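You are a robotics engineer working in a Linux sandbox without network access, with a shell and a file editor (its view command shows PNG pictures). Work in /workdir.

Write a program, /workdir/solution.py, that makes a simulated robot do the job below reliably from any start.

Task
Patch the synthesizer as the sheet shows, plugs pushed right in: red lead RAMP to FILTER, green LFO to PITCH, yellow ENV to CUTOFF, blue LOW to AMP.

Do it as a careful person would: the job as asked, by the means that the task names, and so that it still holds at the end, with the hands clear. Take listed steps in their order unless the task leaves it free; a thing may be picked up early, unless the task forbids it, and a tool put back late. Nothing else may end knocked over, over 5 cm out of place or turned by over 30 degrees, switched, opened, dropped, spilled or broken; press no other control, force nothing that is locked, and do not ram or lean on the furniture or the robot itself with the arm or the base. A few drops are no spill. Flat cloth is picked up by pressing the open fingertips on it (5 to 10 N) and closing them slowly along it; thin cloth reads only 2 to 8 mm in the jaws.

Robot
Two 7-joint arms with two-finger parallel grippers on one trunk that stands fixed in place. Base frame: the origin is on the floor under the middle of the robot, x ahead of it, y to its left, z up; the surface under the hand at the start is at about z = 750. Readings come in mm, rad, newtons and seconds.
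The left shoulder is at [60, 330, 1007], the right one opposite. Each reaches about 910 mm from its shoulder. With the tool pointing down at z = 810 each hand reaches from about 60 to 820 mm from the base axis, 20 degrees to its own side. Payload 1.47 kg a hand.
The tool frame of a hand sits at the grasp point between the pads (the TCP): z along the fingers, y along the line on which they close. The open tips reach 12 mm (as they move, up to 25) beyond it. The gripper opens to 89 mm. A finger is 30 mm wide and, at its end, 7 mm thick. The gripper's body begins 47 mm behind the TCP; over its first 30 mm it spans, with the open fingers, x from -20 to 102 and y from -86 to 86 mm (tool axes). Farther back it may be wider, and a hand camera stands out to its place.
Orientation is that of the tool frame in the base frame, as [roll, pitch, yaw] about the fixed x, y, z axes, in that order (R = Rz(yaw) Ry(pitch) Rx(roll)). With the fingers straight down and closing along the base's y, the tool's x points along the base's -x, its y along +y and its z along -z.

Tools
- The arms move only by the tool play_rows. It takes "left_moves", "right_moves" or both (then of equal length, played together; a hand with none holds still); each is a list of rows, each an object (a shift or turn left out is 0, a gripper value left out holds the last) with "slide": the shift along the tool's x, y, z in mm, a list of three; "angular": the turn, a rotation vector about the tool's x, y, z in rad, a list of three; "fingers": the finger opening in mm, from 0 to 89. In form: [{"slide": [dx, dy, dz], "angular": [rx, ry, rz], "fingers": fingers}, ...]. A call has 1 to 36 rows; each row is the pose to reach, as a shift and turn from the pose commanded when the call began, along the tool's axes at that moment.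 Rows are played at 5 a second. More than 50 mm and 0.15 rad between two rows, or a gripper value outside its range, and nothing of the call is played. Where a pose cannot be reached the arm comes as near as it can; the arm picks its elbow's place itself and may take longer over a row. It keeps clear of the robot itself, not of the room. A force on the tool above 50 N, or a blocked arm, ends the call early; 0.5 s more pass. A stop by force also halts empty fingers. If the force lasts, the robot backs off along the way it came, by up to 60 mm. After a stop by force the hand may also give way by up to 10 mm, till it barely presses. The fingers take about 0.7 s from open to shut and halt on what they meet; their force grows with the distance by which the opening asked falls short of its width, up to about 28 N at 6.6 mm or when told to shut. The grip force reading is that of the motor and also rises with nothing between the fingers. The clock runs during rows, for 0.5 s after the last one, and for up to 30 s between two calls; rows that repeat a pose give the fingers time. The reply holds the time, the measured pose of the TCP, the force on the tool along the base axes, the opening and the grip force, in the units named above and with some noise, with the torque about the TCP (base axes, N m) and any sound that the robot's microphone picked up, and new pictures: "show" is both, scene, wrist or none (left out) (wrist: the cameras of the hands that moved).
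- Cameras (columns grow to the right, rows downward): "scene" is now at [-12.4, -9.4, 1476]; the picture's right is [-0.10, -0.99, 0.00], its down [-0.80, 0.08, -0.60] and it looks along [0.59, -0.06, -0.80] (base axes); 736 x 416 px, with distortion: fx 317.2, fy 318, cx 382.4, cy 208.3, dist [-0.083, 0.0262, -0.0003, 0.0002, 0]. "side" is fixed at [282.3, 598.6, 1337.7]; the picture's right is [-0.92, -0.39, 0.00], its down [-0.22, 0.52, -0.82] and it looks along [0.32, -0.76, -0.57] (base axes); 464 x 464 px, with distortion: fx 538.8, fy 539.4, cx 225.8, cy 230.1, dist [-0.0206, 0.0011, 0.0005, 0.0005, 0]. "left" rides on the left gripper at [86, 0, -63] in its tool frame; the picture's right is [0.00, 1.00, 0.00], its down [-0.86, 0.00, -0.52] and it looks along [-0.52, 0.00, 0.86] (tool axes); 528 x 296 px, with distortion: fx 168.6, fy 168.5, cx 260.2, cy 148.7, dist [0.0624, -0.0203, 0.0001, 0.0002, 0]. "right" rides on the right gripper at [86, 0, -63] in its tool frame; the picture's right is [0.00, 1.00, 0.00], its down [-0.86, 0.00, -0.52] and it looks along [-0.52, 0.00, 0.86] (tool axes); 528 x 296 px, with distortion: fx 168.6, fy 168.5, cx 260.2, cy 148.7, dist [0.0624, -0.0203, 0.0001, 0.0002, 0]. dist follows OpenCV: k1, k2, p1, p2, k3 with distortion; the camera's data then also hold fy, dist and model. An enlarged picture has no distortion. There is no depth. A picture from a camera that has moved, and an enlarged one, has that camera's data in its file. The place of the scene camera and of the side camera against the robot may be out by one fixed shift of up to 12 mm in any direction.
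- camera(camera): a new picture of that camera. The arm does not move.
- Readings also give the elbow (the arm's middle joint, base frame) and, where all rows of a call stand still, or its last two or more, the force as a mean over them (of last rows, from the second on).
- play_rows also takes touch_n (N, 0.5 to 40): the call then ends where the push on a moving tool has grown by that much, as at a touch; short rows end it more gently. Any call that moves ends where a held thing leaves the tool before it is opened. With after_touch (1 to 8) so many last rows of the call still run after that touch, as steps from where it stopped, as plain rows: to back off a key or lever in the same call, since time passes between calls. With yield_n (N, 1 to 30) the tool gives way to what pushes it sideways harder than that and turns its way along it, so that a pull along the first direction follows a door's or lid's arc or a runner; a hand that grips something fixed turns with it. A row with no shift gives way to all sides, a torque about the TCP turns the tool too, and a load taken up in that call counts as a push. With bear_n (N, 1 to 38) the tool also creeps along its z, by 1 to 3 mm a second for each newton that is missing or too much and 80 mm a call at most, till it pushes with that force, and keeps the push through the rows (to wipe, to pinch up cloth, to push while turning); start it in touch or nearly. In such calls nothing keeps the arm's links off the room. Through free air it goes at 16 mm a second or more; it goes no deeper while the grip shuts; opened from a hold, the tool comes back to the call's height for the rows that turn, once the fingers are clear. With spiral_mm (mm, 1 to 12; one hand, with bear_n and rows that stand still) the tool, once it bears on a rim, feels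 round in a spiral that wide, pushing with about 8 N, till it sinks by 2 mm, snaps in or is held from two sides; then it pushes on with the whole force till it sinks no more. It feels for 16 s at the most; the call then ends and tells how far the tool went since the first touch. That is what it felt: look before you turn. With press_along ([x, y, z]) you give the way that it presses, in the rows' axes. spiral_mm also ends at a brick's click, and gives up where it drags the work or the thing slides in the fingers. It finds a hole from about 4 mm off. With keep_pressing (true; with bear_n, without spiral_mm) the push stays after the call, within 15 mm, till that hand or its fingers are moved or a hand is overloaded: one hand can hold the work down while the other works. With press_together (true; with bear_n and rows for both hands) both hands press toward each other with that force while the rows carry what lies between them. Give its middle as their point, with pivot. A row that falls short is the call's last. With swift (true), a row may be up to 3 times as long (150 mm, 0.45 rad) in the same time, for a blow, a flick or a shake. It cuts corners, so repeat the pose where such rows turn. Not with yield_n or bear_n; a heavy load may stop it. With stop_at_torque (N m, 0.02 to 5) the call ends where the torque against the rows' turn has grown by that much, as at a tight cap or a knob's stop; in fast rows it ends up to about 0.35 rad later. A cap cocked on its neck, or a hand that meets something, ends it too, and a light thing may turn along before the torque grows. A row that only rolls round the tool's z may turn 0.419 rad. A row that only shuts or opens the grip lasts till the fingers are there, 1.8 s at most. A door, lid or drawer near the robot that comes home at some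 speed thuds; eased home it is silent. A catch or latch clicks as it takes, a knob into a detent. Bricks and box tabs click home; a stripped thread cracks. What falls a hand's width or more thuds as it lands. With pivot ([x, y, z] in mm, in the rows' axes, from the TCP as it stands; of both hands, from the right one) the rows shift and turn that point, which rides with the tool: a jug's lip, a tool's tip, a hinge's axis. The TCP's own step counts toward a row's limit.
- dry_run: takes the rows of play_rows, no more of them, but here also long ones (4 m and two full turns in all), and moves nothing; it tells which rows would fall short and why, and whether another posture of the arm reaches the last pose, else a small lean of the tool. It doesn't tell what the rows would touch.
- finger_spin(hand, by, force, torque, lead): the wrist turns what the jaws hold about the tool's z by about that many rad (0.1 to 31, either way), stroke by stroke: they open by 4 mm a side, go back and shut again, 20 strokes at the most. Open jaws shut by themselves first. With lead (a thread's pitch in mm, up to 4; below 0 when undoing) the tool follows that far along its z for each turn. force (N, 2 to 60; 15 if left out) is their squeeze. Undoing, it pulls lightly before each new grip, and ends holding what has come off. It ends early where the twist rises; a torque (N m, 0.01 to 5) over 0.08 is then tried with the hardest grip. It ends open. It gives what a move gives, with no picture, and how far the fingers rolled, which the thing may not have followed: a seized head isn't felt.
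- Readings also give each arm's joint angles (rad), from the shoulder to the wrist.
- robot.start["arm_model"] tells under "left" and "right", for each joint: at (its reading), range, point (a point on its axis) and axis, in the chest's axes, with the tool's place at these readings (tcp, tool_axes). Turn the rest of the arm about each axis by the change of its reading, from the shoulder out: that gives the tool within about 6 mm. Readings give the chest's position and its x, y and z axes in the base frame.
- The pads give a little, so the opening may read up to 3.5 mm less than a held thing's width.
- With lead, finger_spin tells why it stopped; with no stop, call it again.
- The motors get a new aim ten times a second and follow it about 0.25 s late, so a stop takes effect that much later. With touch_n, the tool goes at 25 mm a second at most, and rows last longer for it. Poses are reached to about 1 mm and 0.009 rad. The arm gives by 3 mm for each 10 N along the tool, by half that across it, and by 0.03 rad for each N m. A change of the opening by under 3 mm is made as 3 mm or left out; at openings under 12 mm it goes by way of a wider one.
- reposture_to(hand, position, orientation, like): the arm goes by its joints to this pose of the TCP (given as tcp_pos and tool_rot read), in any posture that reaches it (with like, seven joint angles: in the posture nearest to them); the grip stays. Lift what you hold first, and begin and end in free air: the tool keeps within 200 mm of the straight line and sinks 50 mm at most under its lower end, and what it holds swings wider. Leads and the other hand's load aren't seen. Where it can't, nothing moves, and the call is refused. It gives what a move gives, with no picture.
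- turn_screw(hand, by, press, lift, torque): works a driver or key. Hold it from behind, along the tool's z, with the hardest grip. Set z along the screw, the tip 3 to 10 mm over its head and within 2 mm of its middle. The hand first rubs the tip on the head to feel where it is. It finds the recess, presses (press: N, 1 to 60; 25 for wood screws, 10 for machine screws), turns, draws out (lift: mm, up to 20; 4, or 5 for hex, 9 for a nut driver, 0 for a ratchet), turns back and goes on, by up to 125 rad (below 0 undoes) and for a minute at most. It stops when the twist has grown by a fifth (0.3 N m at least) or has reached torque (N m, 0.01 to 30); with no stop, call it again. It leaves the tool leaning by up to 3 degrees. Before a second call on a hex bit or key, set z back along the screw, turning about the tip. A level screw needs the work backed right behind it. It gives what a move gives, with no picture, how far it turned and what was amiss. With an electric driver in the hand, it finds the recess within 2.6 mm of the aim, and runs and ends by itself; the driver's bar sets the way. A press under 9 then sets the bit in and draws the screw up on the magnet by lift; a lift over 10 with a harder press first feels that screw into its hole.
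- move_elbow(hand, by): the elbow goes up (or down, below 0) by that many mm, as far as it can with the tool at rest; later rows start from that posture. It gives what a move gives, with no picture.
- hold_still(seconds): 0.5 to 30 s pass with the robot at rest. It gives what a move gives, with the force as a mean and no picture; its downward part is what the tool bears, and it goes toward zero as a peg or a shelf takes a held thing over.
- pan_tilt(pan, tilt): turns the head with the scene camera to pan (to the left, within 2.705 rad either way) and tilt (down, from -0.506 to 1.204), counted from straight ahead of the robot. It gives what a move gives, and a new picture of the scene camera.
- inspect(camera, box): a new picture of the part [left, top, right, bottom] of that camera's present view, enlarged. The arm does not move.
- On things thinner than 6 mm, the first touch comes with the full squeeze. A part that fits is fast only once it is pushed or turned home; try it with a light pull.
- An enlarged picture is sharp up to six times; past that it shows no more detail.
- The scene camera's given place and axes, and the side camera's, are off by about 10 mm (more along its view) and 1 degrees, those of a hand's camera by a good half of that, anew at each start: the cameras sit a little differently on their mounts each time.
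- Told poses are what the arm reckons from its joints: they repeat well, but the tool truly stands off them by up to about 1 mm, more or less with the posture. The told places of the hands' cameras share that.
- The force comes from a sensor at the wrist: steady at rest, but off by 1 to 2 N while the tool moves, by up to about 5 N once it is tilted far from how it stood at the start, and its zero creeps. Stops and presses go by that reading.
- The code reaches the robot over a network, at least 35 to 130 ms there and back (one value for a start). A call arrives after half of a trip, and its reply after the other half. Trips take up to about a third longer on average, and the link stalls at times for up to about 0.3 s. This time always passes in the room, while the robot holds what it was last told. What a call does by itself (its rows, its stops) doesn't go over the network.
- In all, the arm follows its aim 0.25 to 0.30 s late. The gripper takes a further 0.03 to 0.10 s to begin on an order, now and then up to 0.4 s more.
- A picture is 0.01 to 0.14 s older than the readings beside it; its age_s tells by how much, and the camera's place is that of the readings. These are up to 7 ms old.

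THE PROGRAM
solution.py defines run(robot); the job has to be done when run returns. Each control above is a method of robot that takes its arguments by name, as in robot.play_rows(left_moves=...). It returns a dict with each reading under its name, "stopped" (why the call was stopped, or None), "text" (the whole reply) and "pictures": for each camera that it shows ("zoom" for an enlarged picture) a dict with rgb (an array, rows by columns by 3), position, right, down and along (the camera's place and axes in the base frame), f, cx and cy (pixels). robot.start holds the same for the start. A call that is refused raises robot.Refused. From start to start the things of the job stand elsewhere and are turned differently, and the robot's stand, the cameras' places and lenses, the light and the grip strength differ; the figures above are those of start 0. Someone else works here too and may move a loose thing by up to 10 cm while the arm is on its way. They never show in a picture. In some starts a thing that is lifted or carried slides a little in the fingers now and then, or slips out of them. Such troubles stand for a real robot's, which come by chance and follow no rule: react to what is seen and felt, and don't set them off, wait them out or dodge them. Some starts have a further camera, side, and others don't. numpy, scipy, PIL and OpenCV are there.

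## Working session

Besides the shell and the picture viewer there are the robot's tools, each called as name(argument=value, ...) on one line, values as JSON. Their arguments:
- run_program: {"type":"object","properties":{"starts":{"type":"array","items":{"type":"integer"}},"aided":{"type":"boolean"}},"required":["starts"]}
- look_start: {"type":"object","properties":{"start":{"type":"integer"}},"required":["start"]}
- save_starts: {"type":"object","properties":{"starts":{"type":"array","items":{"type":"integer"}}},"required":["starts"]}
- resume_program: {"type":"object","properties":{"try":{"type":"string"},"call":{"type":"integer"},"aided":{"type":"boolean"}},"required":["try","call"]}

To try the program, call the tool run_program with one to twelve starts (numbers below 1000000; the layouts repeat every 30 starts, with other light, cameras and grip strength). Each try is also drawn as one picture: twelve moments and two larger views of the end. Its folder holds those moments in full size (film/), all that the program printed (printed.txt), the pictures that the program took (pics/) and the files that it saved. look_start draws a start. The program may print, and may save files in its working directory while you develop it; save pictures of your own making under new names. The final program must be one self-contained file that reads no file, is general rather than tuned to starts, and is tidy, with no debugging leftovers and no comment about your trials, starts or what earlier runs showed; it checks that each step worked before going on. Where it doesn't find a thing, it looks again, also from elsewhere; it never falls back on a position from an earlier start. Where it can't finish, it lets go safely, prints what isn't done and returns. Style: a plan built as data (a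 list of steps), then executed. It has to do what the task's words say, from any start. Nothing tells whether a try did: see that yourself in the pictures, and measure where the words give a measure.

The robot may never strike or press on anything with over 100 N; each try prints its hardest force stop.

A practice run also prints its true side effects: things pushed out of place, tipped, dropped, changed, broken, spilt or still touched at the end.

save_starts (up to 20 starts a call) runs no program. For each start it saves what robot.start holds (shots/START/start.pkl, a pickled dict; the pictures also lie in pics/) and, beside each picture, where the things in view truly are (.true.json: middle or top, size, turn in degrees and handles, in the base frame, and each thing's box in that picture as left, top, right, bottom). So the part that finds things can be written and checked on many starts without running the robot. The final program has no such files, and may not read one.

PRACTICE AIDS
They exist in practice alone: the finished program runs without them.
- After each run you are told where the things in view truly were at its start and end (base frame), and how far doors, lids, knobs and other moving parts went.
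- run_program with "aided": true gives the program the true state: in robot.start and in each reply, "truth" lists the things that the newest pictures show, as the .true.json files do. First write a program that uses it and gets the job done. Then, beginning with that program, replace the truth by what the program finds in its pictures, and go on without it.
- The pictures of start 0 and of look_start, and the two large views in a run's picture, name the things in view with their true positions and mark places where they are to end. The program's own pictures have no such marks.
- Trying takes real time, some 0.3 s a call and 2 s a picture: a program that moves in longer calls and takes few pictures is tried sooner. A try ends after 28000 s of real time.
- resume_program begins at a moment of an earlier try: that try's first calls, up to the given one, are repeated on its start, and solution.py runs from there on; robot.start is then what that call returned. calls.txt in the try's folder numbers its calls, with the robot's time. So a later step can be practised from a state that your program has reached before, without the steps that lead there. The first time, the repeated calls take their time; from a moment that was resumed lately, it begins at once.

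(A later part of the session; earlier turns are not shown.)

```bash
cd /workdir; cat src/e_plugs.py src/f_bench.py
```

```text
# ---------------------------------------------------------------- finding plugs

# Hue and its tolerance, in degrees, and the saturation that marks the core of each lead's colour.
COLOURS = {"red": (-5, 15, 0.36), "green": (135, 45, 0.24), "yellow": (48, 13, 0.48), "blue": (220, 25, 0.3)}


def colour_mask(view, colour, scale):
    """Pixels of a colour: its saturated cores, grown over gloss and shade to where the chroma falls off."""
    hue, tolerance, core = COLOURS[colour]
    image = blurred(view.rgb.astype(np.float32), 0.7)
    grey = np.median(image[::4, ::4].reshape(-1, 3), 0) + 5
    h, s, v = cv2.split(cv2.cvtColor(image * np.clip(grey.mean() / grey, 0.85, 1.2), cv2.COLOR_RGB2HSV))
    chroma = s * v * (np.abs((h - hue + 180) % 360 - 180) < tolerance)

    def widest(values, mm):
        size = 2 * max(int(round(mm * scale)), 2) + 1
        return cv2.dilate(values, cv2.getStructuringElement(cv2.MORPH_ELLIPSE, (size, size)))

    near_core = widest((chroma > core * (v + 12)).astype(np.uint8), 6.0)
    return near_core & (chroma > 0.4 * widest(chroma, 2.5)) & (chroma > 0.3 * core * v + 6)


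class Silhouette:
    """What a view shows of one colour, as the signed distance to its edge in pixels; below zero inside."""

    def __init__(self, view, colour, near):
        self.view, mask = view, colour_mask(view, colour, view.scale(near))
        _, labels, stats, _ = cv2.connectedComponentsWithStats(1 - mask, connectivity=4)
        mask[(stats[:, cv2.CC_STAT_AREA] < 70 * view.scale(near) ** 2)[labels]] = 1
        inside, outside = (cv2.distanceTransform(m, cv2.DIST_L2, cv2.DIST_MASK_PRECISE) for m in (mask, 1 - mask))
        self.edge = blurred(np.minimum(outside - inside + mask - 0.5, 500), 0.8)

    def depth(self, points):
        """How far, in mm, the points appear outside of the colour."""
        pixels = self.view.project(points)
        edge = map_coordinates(self.edge, [pixels[..., 1], pixels[..., 0]], order=1, mode="nearest")
        return np.where(self.view.shows(pixels), edge / self.view.scale(points), 10.0)

    def cores(self):
        """The pixels that lie deepest inside of the colour, the deepest first, and their depths in pixels."""
        rows, columns = np.nonzero((self.edge <= cv2.erode(self.edge, np.ones((5, 5)))) & (self.edge < -1.5))
        order = np.argsort(self.edge[rows, columns])[:400]
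        return np.stack([columns, rows], 1)[order], -self.edge[rows, columns][order]

    def bearings(self, plug):
        """Unit vectors across the plug: sideways as seen from the camera, and toward the cord in the picture."""
        ray = unit(plug.shoulder + plug.tail * BARREL / 2 - self.view.frame()[0])
        side = unit(np.cross(plug.tail, ray))
        return side, np.cross(side, plug.tail) * -np.sign(plug.tail @ ray + 1e-9)

    def misfit(self, plug):
        """How far the plug's outline lies from the colour's edge, point by point."""
        side, back = self.bearings(plug)
        along, radius, angle = OUTLINE.T[:, :, None]
        return self.depth(plug.shoulder + along * plug.tail + radius * (np.cos(angle) * side + np.sin(angle) * back))

    def likeness(self, plug):
        """From 0 to 1: is the colour where the plug's barrel and boot would be, and not beside them?"""
        side, _ = self.bearings(plug)
        along, across, weight = PROBES.T
        inside = np.clip(0.5 - self.depth(plug.shoulder + along[:, None] * plug.tail + across[:, None] * side), 0, 1)
        return float(inside @ weight)


def plug_outline():
    """Points of a plug's outline, as distance from the shoulder, radius and angle round the axis."""
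    flanks = [(a, RADIUS, 0) for a in np.linspace(3, BARREL - 3, 6)]
    boot = [(BARREL + 4, 4.0, 0), (BARREL + 8, 3.3, 0)]
    rims = [(0, RADIUS, -a * DEG) for a in (25, 40, 50, 58)] + [(BARREL, RADIUS, a * DEG) for a in (15, 30)]
    half = np.array(flanks + boot + rims)
    return np.vstack([half, half * [1, 1, -1] + [0, 0, np.pi]])


def plug_probes():
    """Points in and beside a plug, as distance from the shoulder, distance aside and weight."""
    groups = [(0.8, product(np.linspace(2, BARREL - 2, 6), (-4.5, 0, 4.5))),
              (0.2, product(BARREL + np.array([3, 6, 9, 13]), (0,))),
              (-0.5, product(np.linspace(2, BARREL - 2, 6), (-10, 10))),
              (-0.3, product((-8, -12, -16), (-2, 0, 2))),
              (-0.3, product(BARREL + np.array([8, 12]), (-7, 7)))]
    groups = [(weight, list(points)) for weight, points in groups]
    return np.array([(*point, weight / len(points)) for weight, points in groups for point in points])


OUTLINE, PROBES = plug_outline(), plug_probes()


def fit_plug(silhouettes, guess, doubts):
    """The plug that fits the silhouettes best, and the misfit of most of its outline.

    doubts(plug) gives the departures from what is expected, each in units of its uncertainty.
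    """
    side = unit(np.cross(guess.tail, UP if abs(guess.tail[2]) < 0.9 else [1.0, 0.0, 0.0]))
    other = np.cross(guess.tail, side)

    def plug_at(x):
        tail = unit(guess.tail + (x[3] * side + x[4] * other) / 25)
        return Plug(guess.shoulder + x[:3] + (guess.tail - tail) * BARREL / 2, tail)

    def errors(x, soft):
        plug = plug_at(x)
        misfit = np.concatenate([s.misfit(plug) for s in silhouettes])
        return np.concatenate([np.sign(misfit) * soft * np.sqrt(np.log1p((misfit / soft) ** 2)) / 0.8, doubts(plug)])

    x = np.zeros(5)
    for soft in (4.0, 0.8):
        x = least_squares(lambda v: errors(v - 100, soft), x + 100, diff_step=5e-4, max_nfev=25, xtol=1e-5).x - 100
    plug = plug_at(x)
    return plug, max(float(np.percentile(np.abs(s.misfit(plug)), 70)) for s in silhouettes)


def lying_on(z, height=2.0, slope=0.15):
    return lambda plug: [(underside(plug) - z) / height, plug.tail[2] / slope]


def spot_plugs(silhouette, level):
    """Plugs in one view, the likeliest first; they lie on the height level(pixel), which is None where none can."""
    view, tried, found = silhouette.view, [], []
    for pixel, depth in zip(*silhouette.cores()):
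        z = level(pixel)
        if z is None:
            continue
        place = view.on_level(pixel, z + RADIUS)
        if not 3.8 < depth / view.scale(place) < 16 or any(dist(place, p) < 13 for p in tried):
            continue
        tried.append(place)
        tails = [heading(a * DEG) for a in range(0, 360, 15)]
        guess = max((Plug(place - tail * a, tail) for tail in tails for a in (7, 12, 16, 20, 25)),
                    key=silhouette.likeness)
        plug, _ = fit_plug([silhouette], guess, lying_on(z))
        found.append((silhouette.likeness(plug), plug))
    plugs = []
    for likeness, plug in sorted(found, key=lambda item: -item[0]):
        if likeness > 0.55 and all(dist(middle(plug), middle(other)) > 13 for _, other in plugs):
            plugs.append((likeness, plug))
    return plugs



# ---------------------------------------------------------------- the table as a whole

SHEET_HALF, SHEET_LENGTH, SHEET_LEAN = 212.0, 300.0, 27 * DEG
# The squares of the sheet's legend: how far left of its middle and how far up its face they are.
LEGEND = {"red": (177.0, 60.0), "green": (-21.0, 60.0), "yellow": (177.0, 27.0), "blue": (-21.0, 27.0)}
WALL_AWAY, EDGE_AWAY = 540.0, 335.0  # the table reaches at least so far right of the synthesizer and before it


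def find_sheet(silhouettes, table):
    """The middle of the sheet's foot and its axes (into it, left, up its face); None if its legend is not seen."""
    view, squares = silhouettes["red"].view, {colour: np.array([0.0, *at]) for colour, at in LEGEND.items()}
    height = table + squares["red"][2] * np.cos(SHEET_LEAN)
    reds, greens = (view.on_level(silhouettes[colour].cores()[0][:25], height) for colour in ("red", "green"))
    best, sheet = 8.0, None
    for red, green in product(reds, greens):
        yaw = azimuth_of(red - green) - np.pi / 2
        if abs(dist(red, green) - dist(squares["red"], squares["green"])) < 18 and abs(yaw) < 45 * DEG:
            axes = turn(UP * yaw) @ turn([0.0, SHEET_LEAN, 0.0])
            foot = (red + green - axes @ (squares["red"] + squares["green"])) / 2
            score = sum(min(-silhouettes[c].depth((foot + axes @ at)[None])[0], 8.0) for c, at in squares.items())
            if score > best:
                best, sheet = score, (foot, axes)
    return sheet


def covers(view, corners):
    """A test of whether a pixel shows the solid with these corners."""
    outline = cv2.convexHull(view.project(corners).astype(np.float32))
    return lambda pixel: cv2.pointPolygonTest(outline, (float(pixel[0]), float(pixel[1])), False) >= 0


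class Bench:
    """What stands and lies on the table: seated maps jacks to colours, loose and cords are kept by colour."""

    def __init__(self):
        self.panel, self.sheet, self.corner = Panel(), None, None
        self.seated, self.loose, self.cords = {}, {}, {}

    def socket(self, jack):
        """A plug as it stands when it is right in."""
        return Plug(self.panel.to_base(JACKS[jack]), UP)

    def furniture(self):
        """The table and the robot's mast."""
        return [box_between((-400, -2000, 0), (2000, 2000, self.panel.table)),
                box_between((-150, -70, 0), (40, 70, 1600))]

    def case(self):
        cheeks = [self.panel.box((CASE_FRONT, y - 5, -CASE_HEIGHT), (CASE_BACK, y + 5, 2)) for y in (-CHEEK_Y, CHEEK_Y)]
        return cheeks + [self.panel.box((CASE_FRONT, -CASE_SIDE, -CASE_HEIGHT), (CASE_BACK, CASE_SIDE, 0))]

    def things(self, without=None):
        """The knobs, the wall, the sheet and the plugs, but for one."""
        boxes = [self.panel.box((45, -96, 0), (69, 96, 19)),
                 box_between((-2000, -2000, 0), (2000, self.corner[1], 2500))]
        if self.sheet is not None:
            boxes.append(box_between((0, -SHEET_HALF, 0), (200, SHEET_HALF, SHEET_LENGTH), *self.sheet))
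        for plug in [self.socket(jack) for jack in self.seated] + sum(self.loose.values(), []):
            if without is None or dist(middle(plug), middle(without)) > 13:
                boxes += [rod(*spine(plug, (0, BARREL)), RADIUS), rod(*spine(plug, (-PIN, BARREL + BOOT)), 4.0)]
        return boxes

    def crowding(self, points, colour, room):
        """From 0 to 1: how near the other leads come to these points, seen from above."""
        others = [cord for other, cord in self.cords.items() if other != colour and len(cord)]
        nearest = min((dist(cord[:, None, :2], points[:, :2]).min() for cord in others), default=room)
        return max(1 - nearest / room, 0.0)

    def levels(self, view):
        """For a pixel the height on which a loose plug would lie there; None on the sheet and on seated plugs."""
        panel = self.panel
        taken = [covers(view, around(middle(self.socket(jack)) + 6 * UP, 9, 9, 22)) for jack in self.seated]
        if self.sheet is not None:
            face = np.array([(0, y, z) for y in (-SHEET_HALF, SHEET_HALF) for z in (12, SHEET_LENGTH)])
            taken.append(covers(view, placed(face, *self.sheet)))
        on_panel = covers(view, panel.to_base(around(UP * RADIUS, CASE_BACK, CASE_SIDE)))
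        return lambda pixel: None if any(test(pixel) for test in taken) else panel.z if on_panel(pixel) else panel.table

    def find_leads(self, view):
        """Note the sheet, the loose plugs and the cords that a view of the whole table shows."""
        table = self.panel.table
        silhouettes = {colour: Silhouette(view, colour, self.panel.to_base(np.zeros(3))) for colour in COLOURS}
        self.sheet = find_sheet(silhouettes, table) or self.sheet
        level = self.levels(view)
        for colour, silhouette in silhouettes.items():
            ends = 2 - list(self.seated.values()).count(colour)
            plugs = [plug for _, plug in spot_plugs(silhouette, level)] if ends else []
            self.loose[colour] = [plug for plug in plugs if abs(plug.shoulder[1]) < 720][:ends]
            self.cords[colour] = view.on_level(np.argwhere(silhouette.edge < 0.3)[::3, ::-1], table + 3)

    def standing(self, view, colour, jack):
        """From 0 to 1: how much of the barrel of a plug in this jack the view shows in its colour."""
        plug = self.socket(jack)
        silhouette = Silhouette(view, colour, plug.shoulder)
        side, _ = silhouette.bearings(plug)
        points = spine(plug, np.linspace(2, BARREL - 2, 6))[:, None] + np.outer((-4, 0, 4), side)
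        return float((silhouette.depth(points) < 0).mean())
```

```bash
cd /workdir; cat src/g_job.py
```

```text
# ---------------------------------------------------------------- ways to hold a plug

Move = namedtuple("Move", "colour jack anchor")  # anchor: the jack that holds the lead's other plug, or None
Grip = namedtuple("Grip", "lean roll opening depth")
Grasp = namedtuple("Grasp", "cost hand plug grip direct")  # direct: the plug can be pushed in from this grip

LEANS = {9: 0.0, 15: 0.2, 3: 0.3, 21: 0.8, -12: 1.0, -25: 2.0, 180: 1.0, 195: 1.5}  # in degrees, with their costs
PAD_START = 5.0  # from the plug's shoulder to the pads
RELEASE = 24.0   # the opening that lets go of a seated plug
HANG = 1210.0    # the height of the hand at which a lead hangs free
DETOUR = 7.0     # the cost of putting a plug down to take it anew
TETHER = 320.0   # how far a held plug's boot may go from that of the seated one


def held_with(grip):
    return plug_in_hand(grip.lean, grip.depth, PAD_START)


def grip_pose(grip, plug):
    level = np.cross(plug.tail, UP) * np.sign(np.cos(grip.lean))
    return pose_for(held_with(grip), plug, turn(plug.tail * grip.roll) @ level)


def grip_chain(grip, plug):
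    """Two poses from which the hand's camera sees a plug from either side, and the pose that grips it."""
    pos, rot = grip_pose(grip, plug)
    return [(pos + 120 * UP + aside * rot[:, 1], rot) for aside in (35, -35)] + [(pos, rot)]


def grips_for(plug, boxes, floor):
    """For each lean the grip that stands clearest of the things around a plug, with its cost."""
    for lean, lean_cost in LEANS.items():
        ways = []
        for roll, opening, depth in product((0, 10, -10), (28, 20), (6.0, 3.5)):
            grip = Grip(lean * DEG, roll * DEG, opening, depth)
            pos, rot = grip_pose(grip, plug)
            points = placed(hull(opening), pos + np.outer((0, 20, 50), UP), rot)
            gap = gaps(points, boxes).min()
            if gap > 0.5 and points[..., 2].min() > floor:
                ways.append((abs(roll) / 10 + (28 - opening) / 10 + (6 - depth) / 2 + max(7 - gap, 0) / 2, grip))
        if ways:
            yield min(ways)[0] + lean_cost, min(ways)[1]


def way_out(rot):
    """The shift that takes the open fingers off a seated plug."""
    return 12 * UP - 32 * unit(rot[:, 2] * [1, 1, 0])


def measure_plug(silhouettes, guess, bench):
    """The plug that several views show near the guess."""
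    plug, _ = fit_plug(silhouettes, guess, lying_on(underside(guess), 10.0, 0.4))
    for level in (bench.panel.table, bench.panel.z):
        if underside(plug) < level + 4 and underside(plug) > level - 8:
            plug, _ = fit_plug(silhouettes, plug, lying_on(level, 0.2, 0.2))
    if min(silhouette.likeness(plug) for silhouette in silhouettes) < 0.55:
        raise Trouble("the hand's camera does not show the plug where it was seen")
    return plug


# ---------------------------------------------------------------- the job

class Job:
    """The robot at its bench, and the things it can do there."""

    WHOLE_TABLE = around(np.array([560.0, 0.0, 780.0]), 300, 520)
    # Looks at the panel for a hand's camera: azimuths (as for the left hand), tilts, and the distance.
    STATIONS = [((-75, -60, -45), (70, 60), 250), ((-90, -60, -30), (5, 15, 25), 210), ((45, 30, 15), (60, 50), 230)]

    def __init__(self, robot):
        self.link, self.bench, self.scene = Link(robot), Bench(), None
        self.hands = [Hand(self.link, side) for side in SIDES]
        self.ready, self.misses = False, []

    def other(self, hand):
        return self.hands[hand is self.hands[0]]

    def boxes(self, hand, without=None):
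        """All that this hand has to keep clear of."""
        bench = self.bench
        if bench.panel.pose is None:
            standing = [box_between((300, -2000, 0), (2000, 2000, TABLE_Z + 120))]
        else:
            standing = bench.case() + bench.things(without)
        return bench.furniture() + standing + self.other(hand).boxes()

    def park(self, hand):
        """Take an empty hand up and aside, out of the scene camera's view of the table."""
        place = np.array([340.0, hand.sign * 345.0, 1130.0])
        if dist(hand.pose[0], place) > 20:
            if hand.pose[0][2] < TABLE_Z + 190:
                hand.slide(hand.pose[0] * [1, 1, 0] + UP * (TABLE_Z + 200), touch=2 * GENTLE)
            hand.travel([[(place, tool_axes(0, 0))]], [0], self.boxes(hand), tries=30)

    # ---- looking

    def find_panel(self):
        """Search the whole table for the panel; give a view of the table and one of the panel."""
        for hand in self.hands:
            self.park(hand)
        panel, wide = self.bench.panel, self.scene.look(self.WHOLE_TABLE)
        _, pose = panel.search(wide, np.array([580.0, 0.0, 0.0]), 330, 40 * DEG)
        if pose is None:
            raise Trouble("the synthesizer is not in view")
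        panel.pose = pose[:3]
        if self.bench.corner is None:
            self.bench.corner = pose[:2] - (EDGE_AWAY, WALL_AWAY)
        close = self.scene.look(panel.outline(30))
        sighting = panel.sight(close, panel.pose, 40, 10 * DEG)
        if sighting is None:
            raise Trouble("the synthesizer's jacks are not in view")
        panel.pose = sighting[0]
        return wide, close

    def calibrate(self):
        """Look at the panel from all sides, and fit the cameras' mountings to its known pattern."""
        bench, panel = self.bench, self.bench.panel
        self.scene = Camera(self.link, "scene", self.link.call("pan_tilt", pan=0.0, tilt=0.9)["pictures"]["scene"])
        for hand in self.hands:
            hand.grip(30)
        wide, close = self.find_panel()
        bench.find_leads(wide)
        views = [close]
        for hand in self.hands:
            for azimuths, tilts, distance in self.STATIONS:
                ways = list(product(enumerate(azimuths), enumerate(tilts)))
                target = panel.to_base([-20, 0, 0])
                poses = [hand.camera.aim(target, distance, tool_axes(panel.yaw + hand.sign * azimuth * DEG, tilt * DEG))
                         for (_, azimuth), (_, tilt) in ways]
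                hand.travel([[pose] for pose in poses], [(i + j) / 2 for (i, _), (j, _) in ways], self.boxes(hand))
                views.append(hand.camera.look(panel.outline(25)))
            self.park(hand)
        for stage in range(3):
            seen = [(view, panel.sight(view, panel.pose, 90, 10 * DEG)) for view in views]
            sightings = [(view, *sighting[1:]) for view, sighting in seen if sighting]
            counts = Counter(view.camera for view, _, _ in sightings)
            if not counts[self.scene] or min(counts[hand.camera] for hand in self.hands) < 2:
                raise Trouble("the panel was seen too seldom to calibrate the cameras")
            if panel.calibrate(sightings) > panel.TOLERANCE:
                raise Trouble("the views of the panel do not agree")
            if stage == 1:
                panel.learn(sightings)
        bench.corner = panel.pose[:2] - (EDGE_AWAY, WALL_AWAY)
        self.ready = True

    def survey(self):
        """With the hands parked, see where the synthesizer and the leads are and which plugs are in."""
        if not self.link.moved:
            return
        bench = self.bench
        wide, close = self.find_panel()
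        for jack, colour in list(bench.seated.items()):
            if bench.standing(close, colour, jack) < 0.25 and bench.panel.see_jack(close, jack) is not None:
                del bench.seated[jack]
        bench.find_leads(wide)
        self.link.moved = False

    # ---- planning

    def seats(self, held, move):
        """Poses that seat a held plug and leave the fingers a way out: their costs, and chains that lead to them.

        A lead's loop falls ahead of the hand that brings its second plug; from the front or the right it
        falls away from the jacks that are still to be used.
        """
        bench, costs, chains = self.bench, [], []
        case, things = bench.case() + bench.furniture(), bench.things()
        loop_matters = move.anchor and len(bench.seated) < 2 * len(PATCH) - 1
        for azimuth in np.arange(-105, 106, 7.5) * DEG:
            pos, rot = pose_for(held, bench.socket(move.jack), heading(bench.panel.yaw + azimuth - np.pi / 2))
            points = placed(hull(RELEASE), pos + np.outer((0, 0.5, 1), way_out(rot)), rot)
            gap = min(gaps(points, things).min(), 3 * gaps(points, case).min())
            if gap > 2:
                costs.append(max(12 - gap, 0) / 4 + (3 * max(20 * DEG - azimuth, 0) if loop_matters else 0))
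                chains.append([(pos + 110 * UP, rot), (pos, rot)])
        return np.array(costs), chains

    def seat_cost(self, hand, held, move):
        costs, chains = self.seats(held, move)
        return min(costs + hand.efforts(chains, self.boxes(hand)), default=np.inf)

    def best_grasp(self, hands, plugs, move):
        """The best way for one of the hands to take one of the plugs, straight to the jack if it can."""
        bench, ways = self.bench, []
        for plug in plugs:
            pads = spine(plug, (5, 20, 35))[:, None] + np.outer((-12, 0, 12), unit(np.cross(plug.tail, UP)))
            cost = 6 * bench.crowding(pads.reshape(-1, 3), move.colour, 14)
            cost += 2 * sum(dist(middle(plug), place) < 12 for place in self.misses)
            floor = min(bench.panel.table, underside(plug)) + 0.3
            ways += [(cost + more, plug, grip) for more, grip in grips_for(plug, bench.case() + bench.things(plug), floor)]
        grasps = []
        for hand in hands:
            efforts = hand.efforts([grip_chain(grip, plug) for _, plug, grip in ways], self.boxes(hand))
            seat_cost = lru_cache(None)(lambda lean: self.seat_cost(hand, plug_in_hand(lean, 6.0, PAD_START), move))
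            for (cost, plug, grip), effort in zip(ways, efforts):
                if effort < np.inf:
                    onward = seat_cost(grip.lean)
                    grasps.append(Grasp(cost + effort + min(onward, DETOUR), hand, plug, grip, onward < DETOUR))
        if not grasps:
            raise Trouble(f"no {move.colour} plug is in view and in reach")
        return min(grasps, key=lambda grasp: grasp.cost)

    def lying_costs(self, plugs, colour):
        """How poor each of these places on the table is for a plug that is to be taken up again."""
        bench, grip = self.bench, Grip(15 * DEG, 0.0, 28, 6.0)
        chains = [grip_chain(grip, plug) for plug in plugs]
        costs = np.min([hand.efforts(chains, bench.furniture() + bench.things()) for hand in self.hands], 0)
        for i, plug in enumerate(plugs):
            line = spine(plug, np.linspace(-PIN, 90, 7))
            edge = min((line[:, :2] - bench.corner).min(0) - (0, 120))
            gap = gaps(line, bench.case()).min()
            costs[i] += 5 * bench.crowding(line, colour, 60) + max(40 - edge, 0) / 20 + max(70 - gap, 0) / 20
            costs[i] += np.inf if edge < 0 or gap < 10 else 0
        return costs

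    # ---- taking a plug

    def pick_up(self, move):
        """Take a loose plug across its barrel; give the grasp."""
        bench, colour = self.bench, move.colour
        grasp = self.best_grasp(self.hands, bench.loose[colour], move)
        hand, seen = grasp.hand, grasp.plug
        chain = grip_chain(grasp.grip, seen)
        hand.travel([chain], [0], self.boxes(hand))
        hand.grip(grasp.grip.opening)

        def look(plug, size):
            return Silhouette(hand.camera.look(around(middle(plug), size)), colour, plug.shoulder)

        silhouettes = [look(seen, 60)]
        hand.slide(*chain[1])
        silhouettes.append(look(seen, 60))
        spotted = [plug for _, plug in spot_plugs(silhouettes[1], lambda _: underside(seen))]
        guess = min(spotted, key=lambda plug: dist(middle(plug), middle(seen)), default=seen)
        plug = measure_plug(silhouettes, guess, bench)
        bench.loose[colour] = [plug] + [p for p in bench.loose[colour] if p is not seen]

        grasp = self.best_grasp([hand], [plug], move)
        pos, rot = grip_pose(grasp.grip, plug)
        if np.linalg.norm(turn_between(hand.pose[1], rot)) > 0.5:
            hand.travel([[(pos + 120 * UP, rot), (pos, rot)]], [0], self.boxes(hand))
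        hand.slide(pos + 100 * UP, rot)
        hand.feel_to(pos + 35 * UP, rot)
        if abs(hand.read("opening") - grasp.grip.opening) > 3:
            hand.grip(grasp.grip.opening)
        plug = measure_plug(silhouettes + [look(plug, 45)], plug, bench)
        self.misses.append(middle(seen))
        self.close_on(hand, plug, grasp.grip)
        self.check_hold(hand, colour)
        bench.loose[colour] = bench.loose[colour][1:]
        self.misses.pop()
        return grasp

    def close_on(self, hand, plug, grip):
        """Lower the open fingers round a plug, feeling for what it lies on, and shut them."""
        pos, rot = grip_pose(grip, plug)
        hand.feel_to(pos + 12 * UP, rot)
        clearance = placed(hull(grip.opening), pos, rot)[:, 2].min() - underside(plug)
        if hand.slide(pos - UP * (clearance + 2.5) * (clearance < 2.5), rot, step=1.5, touch=GENTLE):
            early = hand.pose[0][2] - (pos[2] - clearance)
            if early > 3.5:
                raise Trouble("a finger came down on something beside the plug")
            plug = Plug(plug.shoulder + UP * early, plug.tail)
            hand.shift(UP * 1.0)
        opening = hand.grip(0)
        if abs(opening - 2 * RADIUS) > 2.5:
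            raise Trouble(f"the fingers shut to {opening:.1f} mm, which is not a plug's barrel")
        hand.take(plug)

    def check_hold(self, hand, colour):
        """See with the hand's camera how the plug sits between the pads."""
        plug = hand.plug
        silhouette = Silhouette(hand.camera.look(around(middle(plug), 25, 25, 25)), colour, plug.shoulder)
        if (silhouette.depth(spine(plug, np.linspace(5, BARREL, 6))) < 0).mean() < 0.5:
            raise Trouble(f"the hand does not hold the {colour} plug by its barrel")

    # ---- freeing a lead

    def raise_lead(self, hand, force):
        """Lift the held plug till its lead hangs, turning about the shoulder; tell whether the cord caught."""
        while hand.pose[0][2] < HANG - 10:
            pos, rot = hand.pose
            if pos[2] < TABLE_Z + 140:
                goal = pos * [1, 1, 0] + UP * (TABLE_Z + 150), rot
            else:
                arm = pos - hand.arm.point[1]
                angle = min(HANG - pos[2], 110) / np.hypot(*arm[:2])
                swing = turn(unit(np.cross(arm, UP)) * angle)
                goal = pos - arm + swing @ arm, swing @ rot
            if hand.slide(*goal, step=12.0, touch=force):
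                hand.shift(-15 * UP)
                return True
            if hand.pose[0][2] < pos[2] + 5:
                break
        return False

    def lift_case(self, hand):
        """Take the front end of the cheek on this hand's side, and raise the synthesizer off its front feet."""
        panel = self.bench.panel
        pos, rot = panel.to_base([CASE_FRONT - 25, hand.sign * CHEEK_Y, -14]), tool_axes(panel.yaw + np.pi, 0)
        hand.travel([[(pos + 110 * UP, rot), (pos, rot)]], [0], self.boxes(hand))
        hand.grip(30)
        hand.feel_to(pos, rot)
        if not hand.slide(pos - 18 * rot[:, 0], rot, step=1.5, touch=2.0) or not 7 < hand.grip(0) < 14:
            raise Trouble("the hand found no hold on the synthesizer's cheek")
        hand.shift(12 * UP, step=2.0)

    def lower_case(self, hand):
        hand.shift(-12 * UP, step=2.0)
        hand.grip(30)
        hand.shift(15 * hand.pose[1][:, 0])
        self.park(hand)

    def free_lead(self, hand):
        """Lift a lead clear of the table. If it runs under the synthesizer, the other hand tips that up."""
        if not self.raise_lead(hand, GENTLE):
            return
        helper = self.other(hand)
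        self.lift_case(helper)
        try:
            caught = self.raise_lead(hand, GENTLE)
        finally:
            self.lower_case(helper)
        if caught and self.raise_lead(hand, 14.0):
            raise Trouble("the cord is caught")

    # ---- carrying

    def tied_to(self, hand, point, length):
        """A cost for poses that take the held plug's boot farther than length from a point."""
        def cost(pos, rot):
            boot = placed(spine(hand.held, [BARREL + BOOT]), pos, rot)[:, 0]
            return np.maximum(dist(boot, point) - length, 0) / 8 + 3 * np.maximum(-(rot @ hand.held.tail)[:, 2] - 0.2, 0)
        return cost

    def hanging_from(self, hand):
        """A cost for poses from which the hanging lead would drag on the table or sweep over the synthesizer."""
        top = 200 if self.bench.seated else 25
        zones = self.bench.things() + [self.bench.panel.box((-110, -150, -60), (110, 150, top))]

        def cost(pos, rot):
            cord = placed(spine(hand.held, [90]), pos, rot) - np.outer((150, 280, 400), UP)
            return np.maximum(30 - gaps(cord, zones).min(1), 0) / 30 + np.maximum(HANG - 50 - pos[:, 2], 0) / 20
        return cost

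    def lay_out(self, hand, move):
        """Lay the lead's far end on the free table, tail toward the jack; give the place of its tip."""
        bench, yaw = self.bench, self.bench.panel.yaw
        floor = bench.socket(move.jack).shoulder * [1, 1, 0] + UP * (bench.panel.table + RADIUS)
        places = list(product(np.arange(120, 241, 12) * DEG, (280, 230)))
        ends = [Plug(floor + length * heading(yaw + bearing), -heading(yaw + bearing)) for bearing, length in places]
        costs = self.lying_costs(ends, move.colour) + [abs(bearing - np.pi) + (280 - n) / 60 for bearing, n in places]
        seat_costs, seats = self.seats(hand.held, move)
        seat_costs += hand.efforts(seats, self.boxes(hand))
        ways = []
        for cost, end in zip(costs, ends):
            onward = seat_costs + self.across_cord(seats, end.shoulder)
            for part in (1.0, 0.5, 0.0) if cost + min(onward, default=np.inf) < np.inf else ():
                azimuth = part * azimuth_of(seats[onward.argmin()][1][1][:, 2])
                tip = (spine(end, [-PIN])[0] - 110 * heading(azimuth)) * [1, 1, 0]
                chain = [(tip + along * end.tail + z * UP, tool_axes(azimuth, 30 * DEG))
                         for along, z in ((-30, HANG - 20), (60, 1075), (170, 990))]
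                ways.append((chain, cost + onward.min() - part, end))
        if not ways:
            raise Trouble("there is no free place for the lead's far end")
        chains, costs, ends = zip(*sorted(ways, key=lambda way: way[1])[:30])
        best = hand.travel(chains, costs, self.boxes(hand), self.hanging_from(hand))
        hand.play([{}] * 8)
        for pose in chains[best][1:]:
            hand.slide(*pose, step=15.0)
        bench.loose[move.colour] = [ends[best]]
        return spine(ends[best], [-PIN])[0]

    def across_cord(self, seats, end):
        """A cost for each seating pose in which the hand would stand over the cord that trails to this end."""
        angles = np.array([abs(wrap(azimuth_of(end - pos) - azimuth_of(-rot[:, 2]))) for _, (pos, rot) in seats])
        return np.maximum(75 * DEG - angles, 0) * 5

    def carry(self, hand, move):
        """Bring the held plug upright over its jack."""
        costs, chains = self.seats(hand.held, move)
        if move.anchor:
            boot, lay = spine(self.bench.socket(move.anchor), [BARREL + BOOT])[0], azimuth_of(hand.plug.tail)
            hand.feel_to(hand.pose[0] + 100 * UP + 20 * unit(boot - hand.pose[0]))
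            costs = costs + [abs(wrap(azimuth_of(rot[:, 2]) - lay)) / 2 for _, (_, rot) in chains]
            tie = self.tied_to(hand, boot, TETHER)
        else:
            self.free_lead(hand)
            end = self.lay_out(hand, move)
            costs = costs + self.across_cord(chains, end)
            tie = self.tied_to(hand, end, CORD - 30)
        hand.travel(chains, costs, self.boxes(hand), tie)

    def put_down(self, hand, move):
        """Lay the held plug on the free table, where it is easy to take again, and let go."""
        bench, now, (colour, _, anchor) = self.bench, hand.plug, move
        plugs = [Plug(np.array([x, y, bench.panel.table + RADIUS]), heading(azimuth))
                 for x in range(300, 561, 50) for y in range(-400, 401, 50) for azimuth in (-35 * DEG, 0, 35 * DEG)]
        tie = spine(bench.socket(anchor), [BARREL + BOOT])[0] if anchor else None
        plugs = [plug for plug in plugs if gaps(spine(plug, (0, 45, 90)), bench.case()).min() > 30
                 and (not anchor or dist(spine(plug, [BARREL + BOOT])[0], tie) < TETHER - 30)]
        away = np.array([dist(plug.shoulder, now.shoulder) / 100 + dist(plug.tail, now.tail) for plug in plugs])
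        for other in bench.loose[colour]:
            away += [max(150 - dist(plug.shoulder, other.shoulder), 0) / 40 for plug in plugs]
        near = np.argsort(away)[:60]
        plugs, costs = [plugs[i] for i in near], away[near] + self.lying_costs([plugs[i] for i in near], colour)
        poses = [pose_for(hand.held, plug, np.cross(plug.tail, UP) * np.sign(hand.held.tail[0])) for plug in plugs]
        if now.shoulder[2] < TABLE_Z + 100:
            hand.slide(hand.pose[0] + 100 * UP, touch=GENTLE)
        best = hand.travel([[(pos + 100 * UP, rot), (pos, rot)] for pos, rot in poses], np.minimum(costs, 50),
                           self.boxes(hand), self.tied_to(hand, tie, TETHER) if anchor else None)
        pos, rot = poses[best]
        hand.slide(pos - 5 * UP, rot, step=6.0, touch=GENTLE)
        hand.shift(UP * 1.5)
        hand.grip(28)

    # ---- pushing in

    def aim(self, hand, move):
        """Look at the jack from above; give the pose that seats the held plug, and whether a cord lies near."""
        self.check_hold(hand, move.colour)
        place = self.bench.socket(move.jack).shoulder
        view = hand.camera.look(around(place, 45))
        seen = self.bench.panel.see_jack(view, move.jack)
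        cord = min(Silhouette(view, colour, place).depth(place[None])[0] for colour in COLOURS) < 11
        if seen is None and not cord:
            raise Trouble(f"the {move.jack} jack is not where it was")
        return *pose_for(hand.held, Plug(place if seen is None else seen, UP), hand.pose[1][:, 1]), cord

    def sweep(self, hand, pos, rot):
        """Push cords away from a jack with the pin's tip, in a spiral close over the panel."""
        centre = pos + (PIN + 1) * UP
        hand.slide(centre, rot, step=3.0, touch=GENTLE)
        start = hand.pose[0]
        ways = [(centre + min(0.7 * k, 15) * heading(0.55 * k) - start) @ rot for k in range(1, 35)]
        hand.play([{"slide": way.tolist()} for way in ways], touch_n=1.5 * GENTLE)
        hand.shift(8 * UP)
        hand.slide(centre + 6 * UP, rot)

    def push(self, hand, **feeling):
        """Press the held plug straight down; tell whether it was heard to snap home."""
        hand.play([{}] * 5, bear_n=25, press_along=(-UP @ hand.pose[1]).tolist(), **feeling)
        return "snap" in str(self.link.last.get("heard"))

    def push_home(self, hand, pos, rot):
        """Feel the pin into the jack and push. If it stops just short, a cord may be under a finger: grip higher."""
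        hand.slide(pos, rot, step=2.0, touch=GENTLE)
        if self.push(hand, spiral_mm=5):
            return True
        if hand.pose[0][2] - pos[2] > 12 or hand.pose[0][2] - hand.plug.shoulder[2] > 30:
            return False
        plug = hand.plug
        hand.grip(RELEASE - 4)
        hand.shift(8 * UP)
        hand.grip(0)
        hand.take(Plug(plug.shoulder + 2 * UP, UP))
        return self.push(hand, spiral_mm=1)

    def insert(self, hand, move):
        """Put the held plug into the jack below it, and let go."""
        for attempt in range(3):
            pos, rot, cord = self.aim(hand, move)
            hand.feel_to(pos + (PIN + 12) * UP, rot, touch=1.5 * GENTLE)
            if cord or attempt:
                self.sweep(hand, pos, rot)
            if self.push_home(hand, pos, rot):
                self.bench.seated[move.jack] = move.colour
                hand.grip(RELEASE)
                hand.slide(hand.pose[0] + way_out(rot), step=8.0)
                hand.slide(hand.pose[0] + 3 * way_out(rot) + 60 * UP, touch=GENTLE)
                return
            hand.shift(35 * UP, step=6.0)
            hand.slide(pos + 110 * UP, rot)
        raise Trouble(f"the {move.colour} plug did not snap into {move.jack}")

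    def plug_in(self, colour, jack, partner):
        """Put a loose plug of a lead into a jack; the lead's other plug belongs into partner."""
        move = Move(colour, jack, partner if partner in self.bench.seated else None)
        grasp = self.pick_up(move)
        try:
            if grasp.direct:
                self.carry(grasp.hand, move)
                self.insert(grasp.hand, move)
        finally:
            if grasp.hand.held is not None:
                self.put_down(grasp.hand, move)

    def is_in(self, colour, jack, partner):
        self.survey()
        return self.bench.seated.get(jack) == colour

    def is_calibrated(self):
        return self.ready

    def let_go(self):
        """Open the hands and take them clear."""
        for hand in self.hands:
            if hand.read("opening") < 18:
                hand.grip(28)
            self.park(hand)


# ---------------------------------------------------------------- the plan

Step = namedtuple("Step", "text act is_done arguments")
ATTEMPTS = 4


def make_plan():
    plan = [Step("calibrate the cameras on the synthesizer's panel", Job.calibrate, Job.is_calibrated, ())]
    for colour, source, target in PATCH:
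        plan += [Step(f"push a {colour} plug into {jack}", Job.plug_in, Job.is_in, (colour, jack, partner))
                 for jack, partner in ((source, target), (target, source))]
    return plan


def run(robot):
    """Carry out the first step that is not done, till all are; a step that fails is tried again."""
    job, plan, attempts = Job(robot), make_plan(), Counter()
    step, todo = plan[0], plan
    while todo and attempts[step] <= ATTEMPTS:
        try:
            job.let_go()
            todo = plan if not job.ready else [s for s in plan if not s.is_done(job, *s.arguments)]
            step = todo[0] if todo else step
            if todo and attempts[step] < ATTEMPTS:
                step.act(job, *step.arguments)
        except Trouble as trouble:
            print(f"{step.text}: {trouble}")
        attempts[step] += 1
    print("Not done: " + "; ".join(step.text for step in todo) if todo else "The synthesizer is patched.")
```

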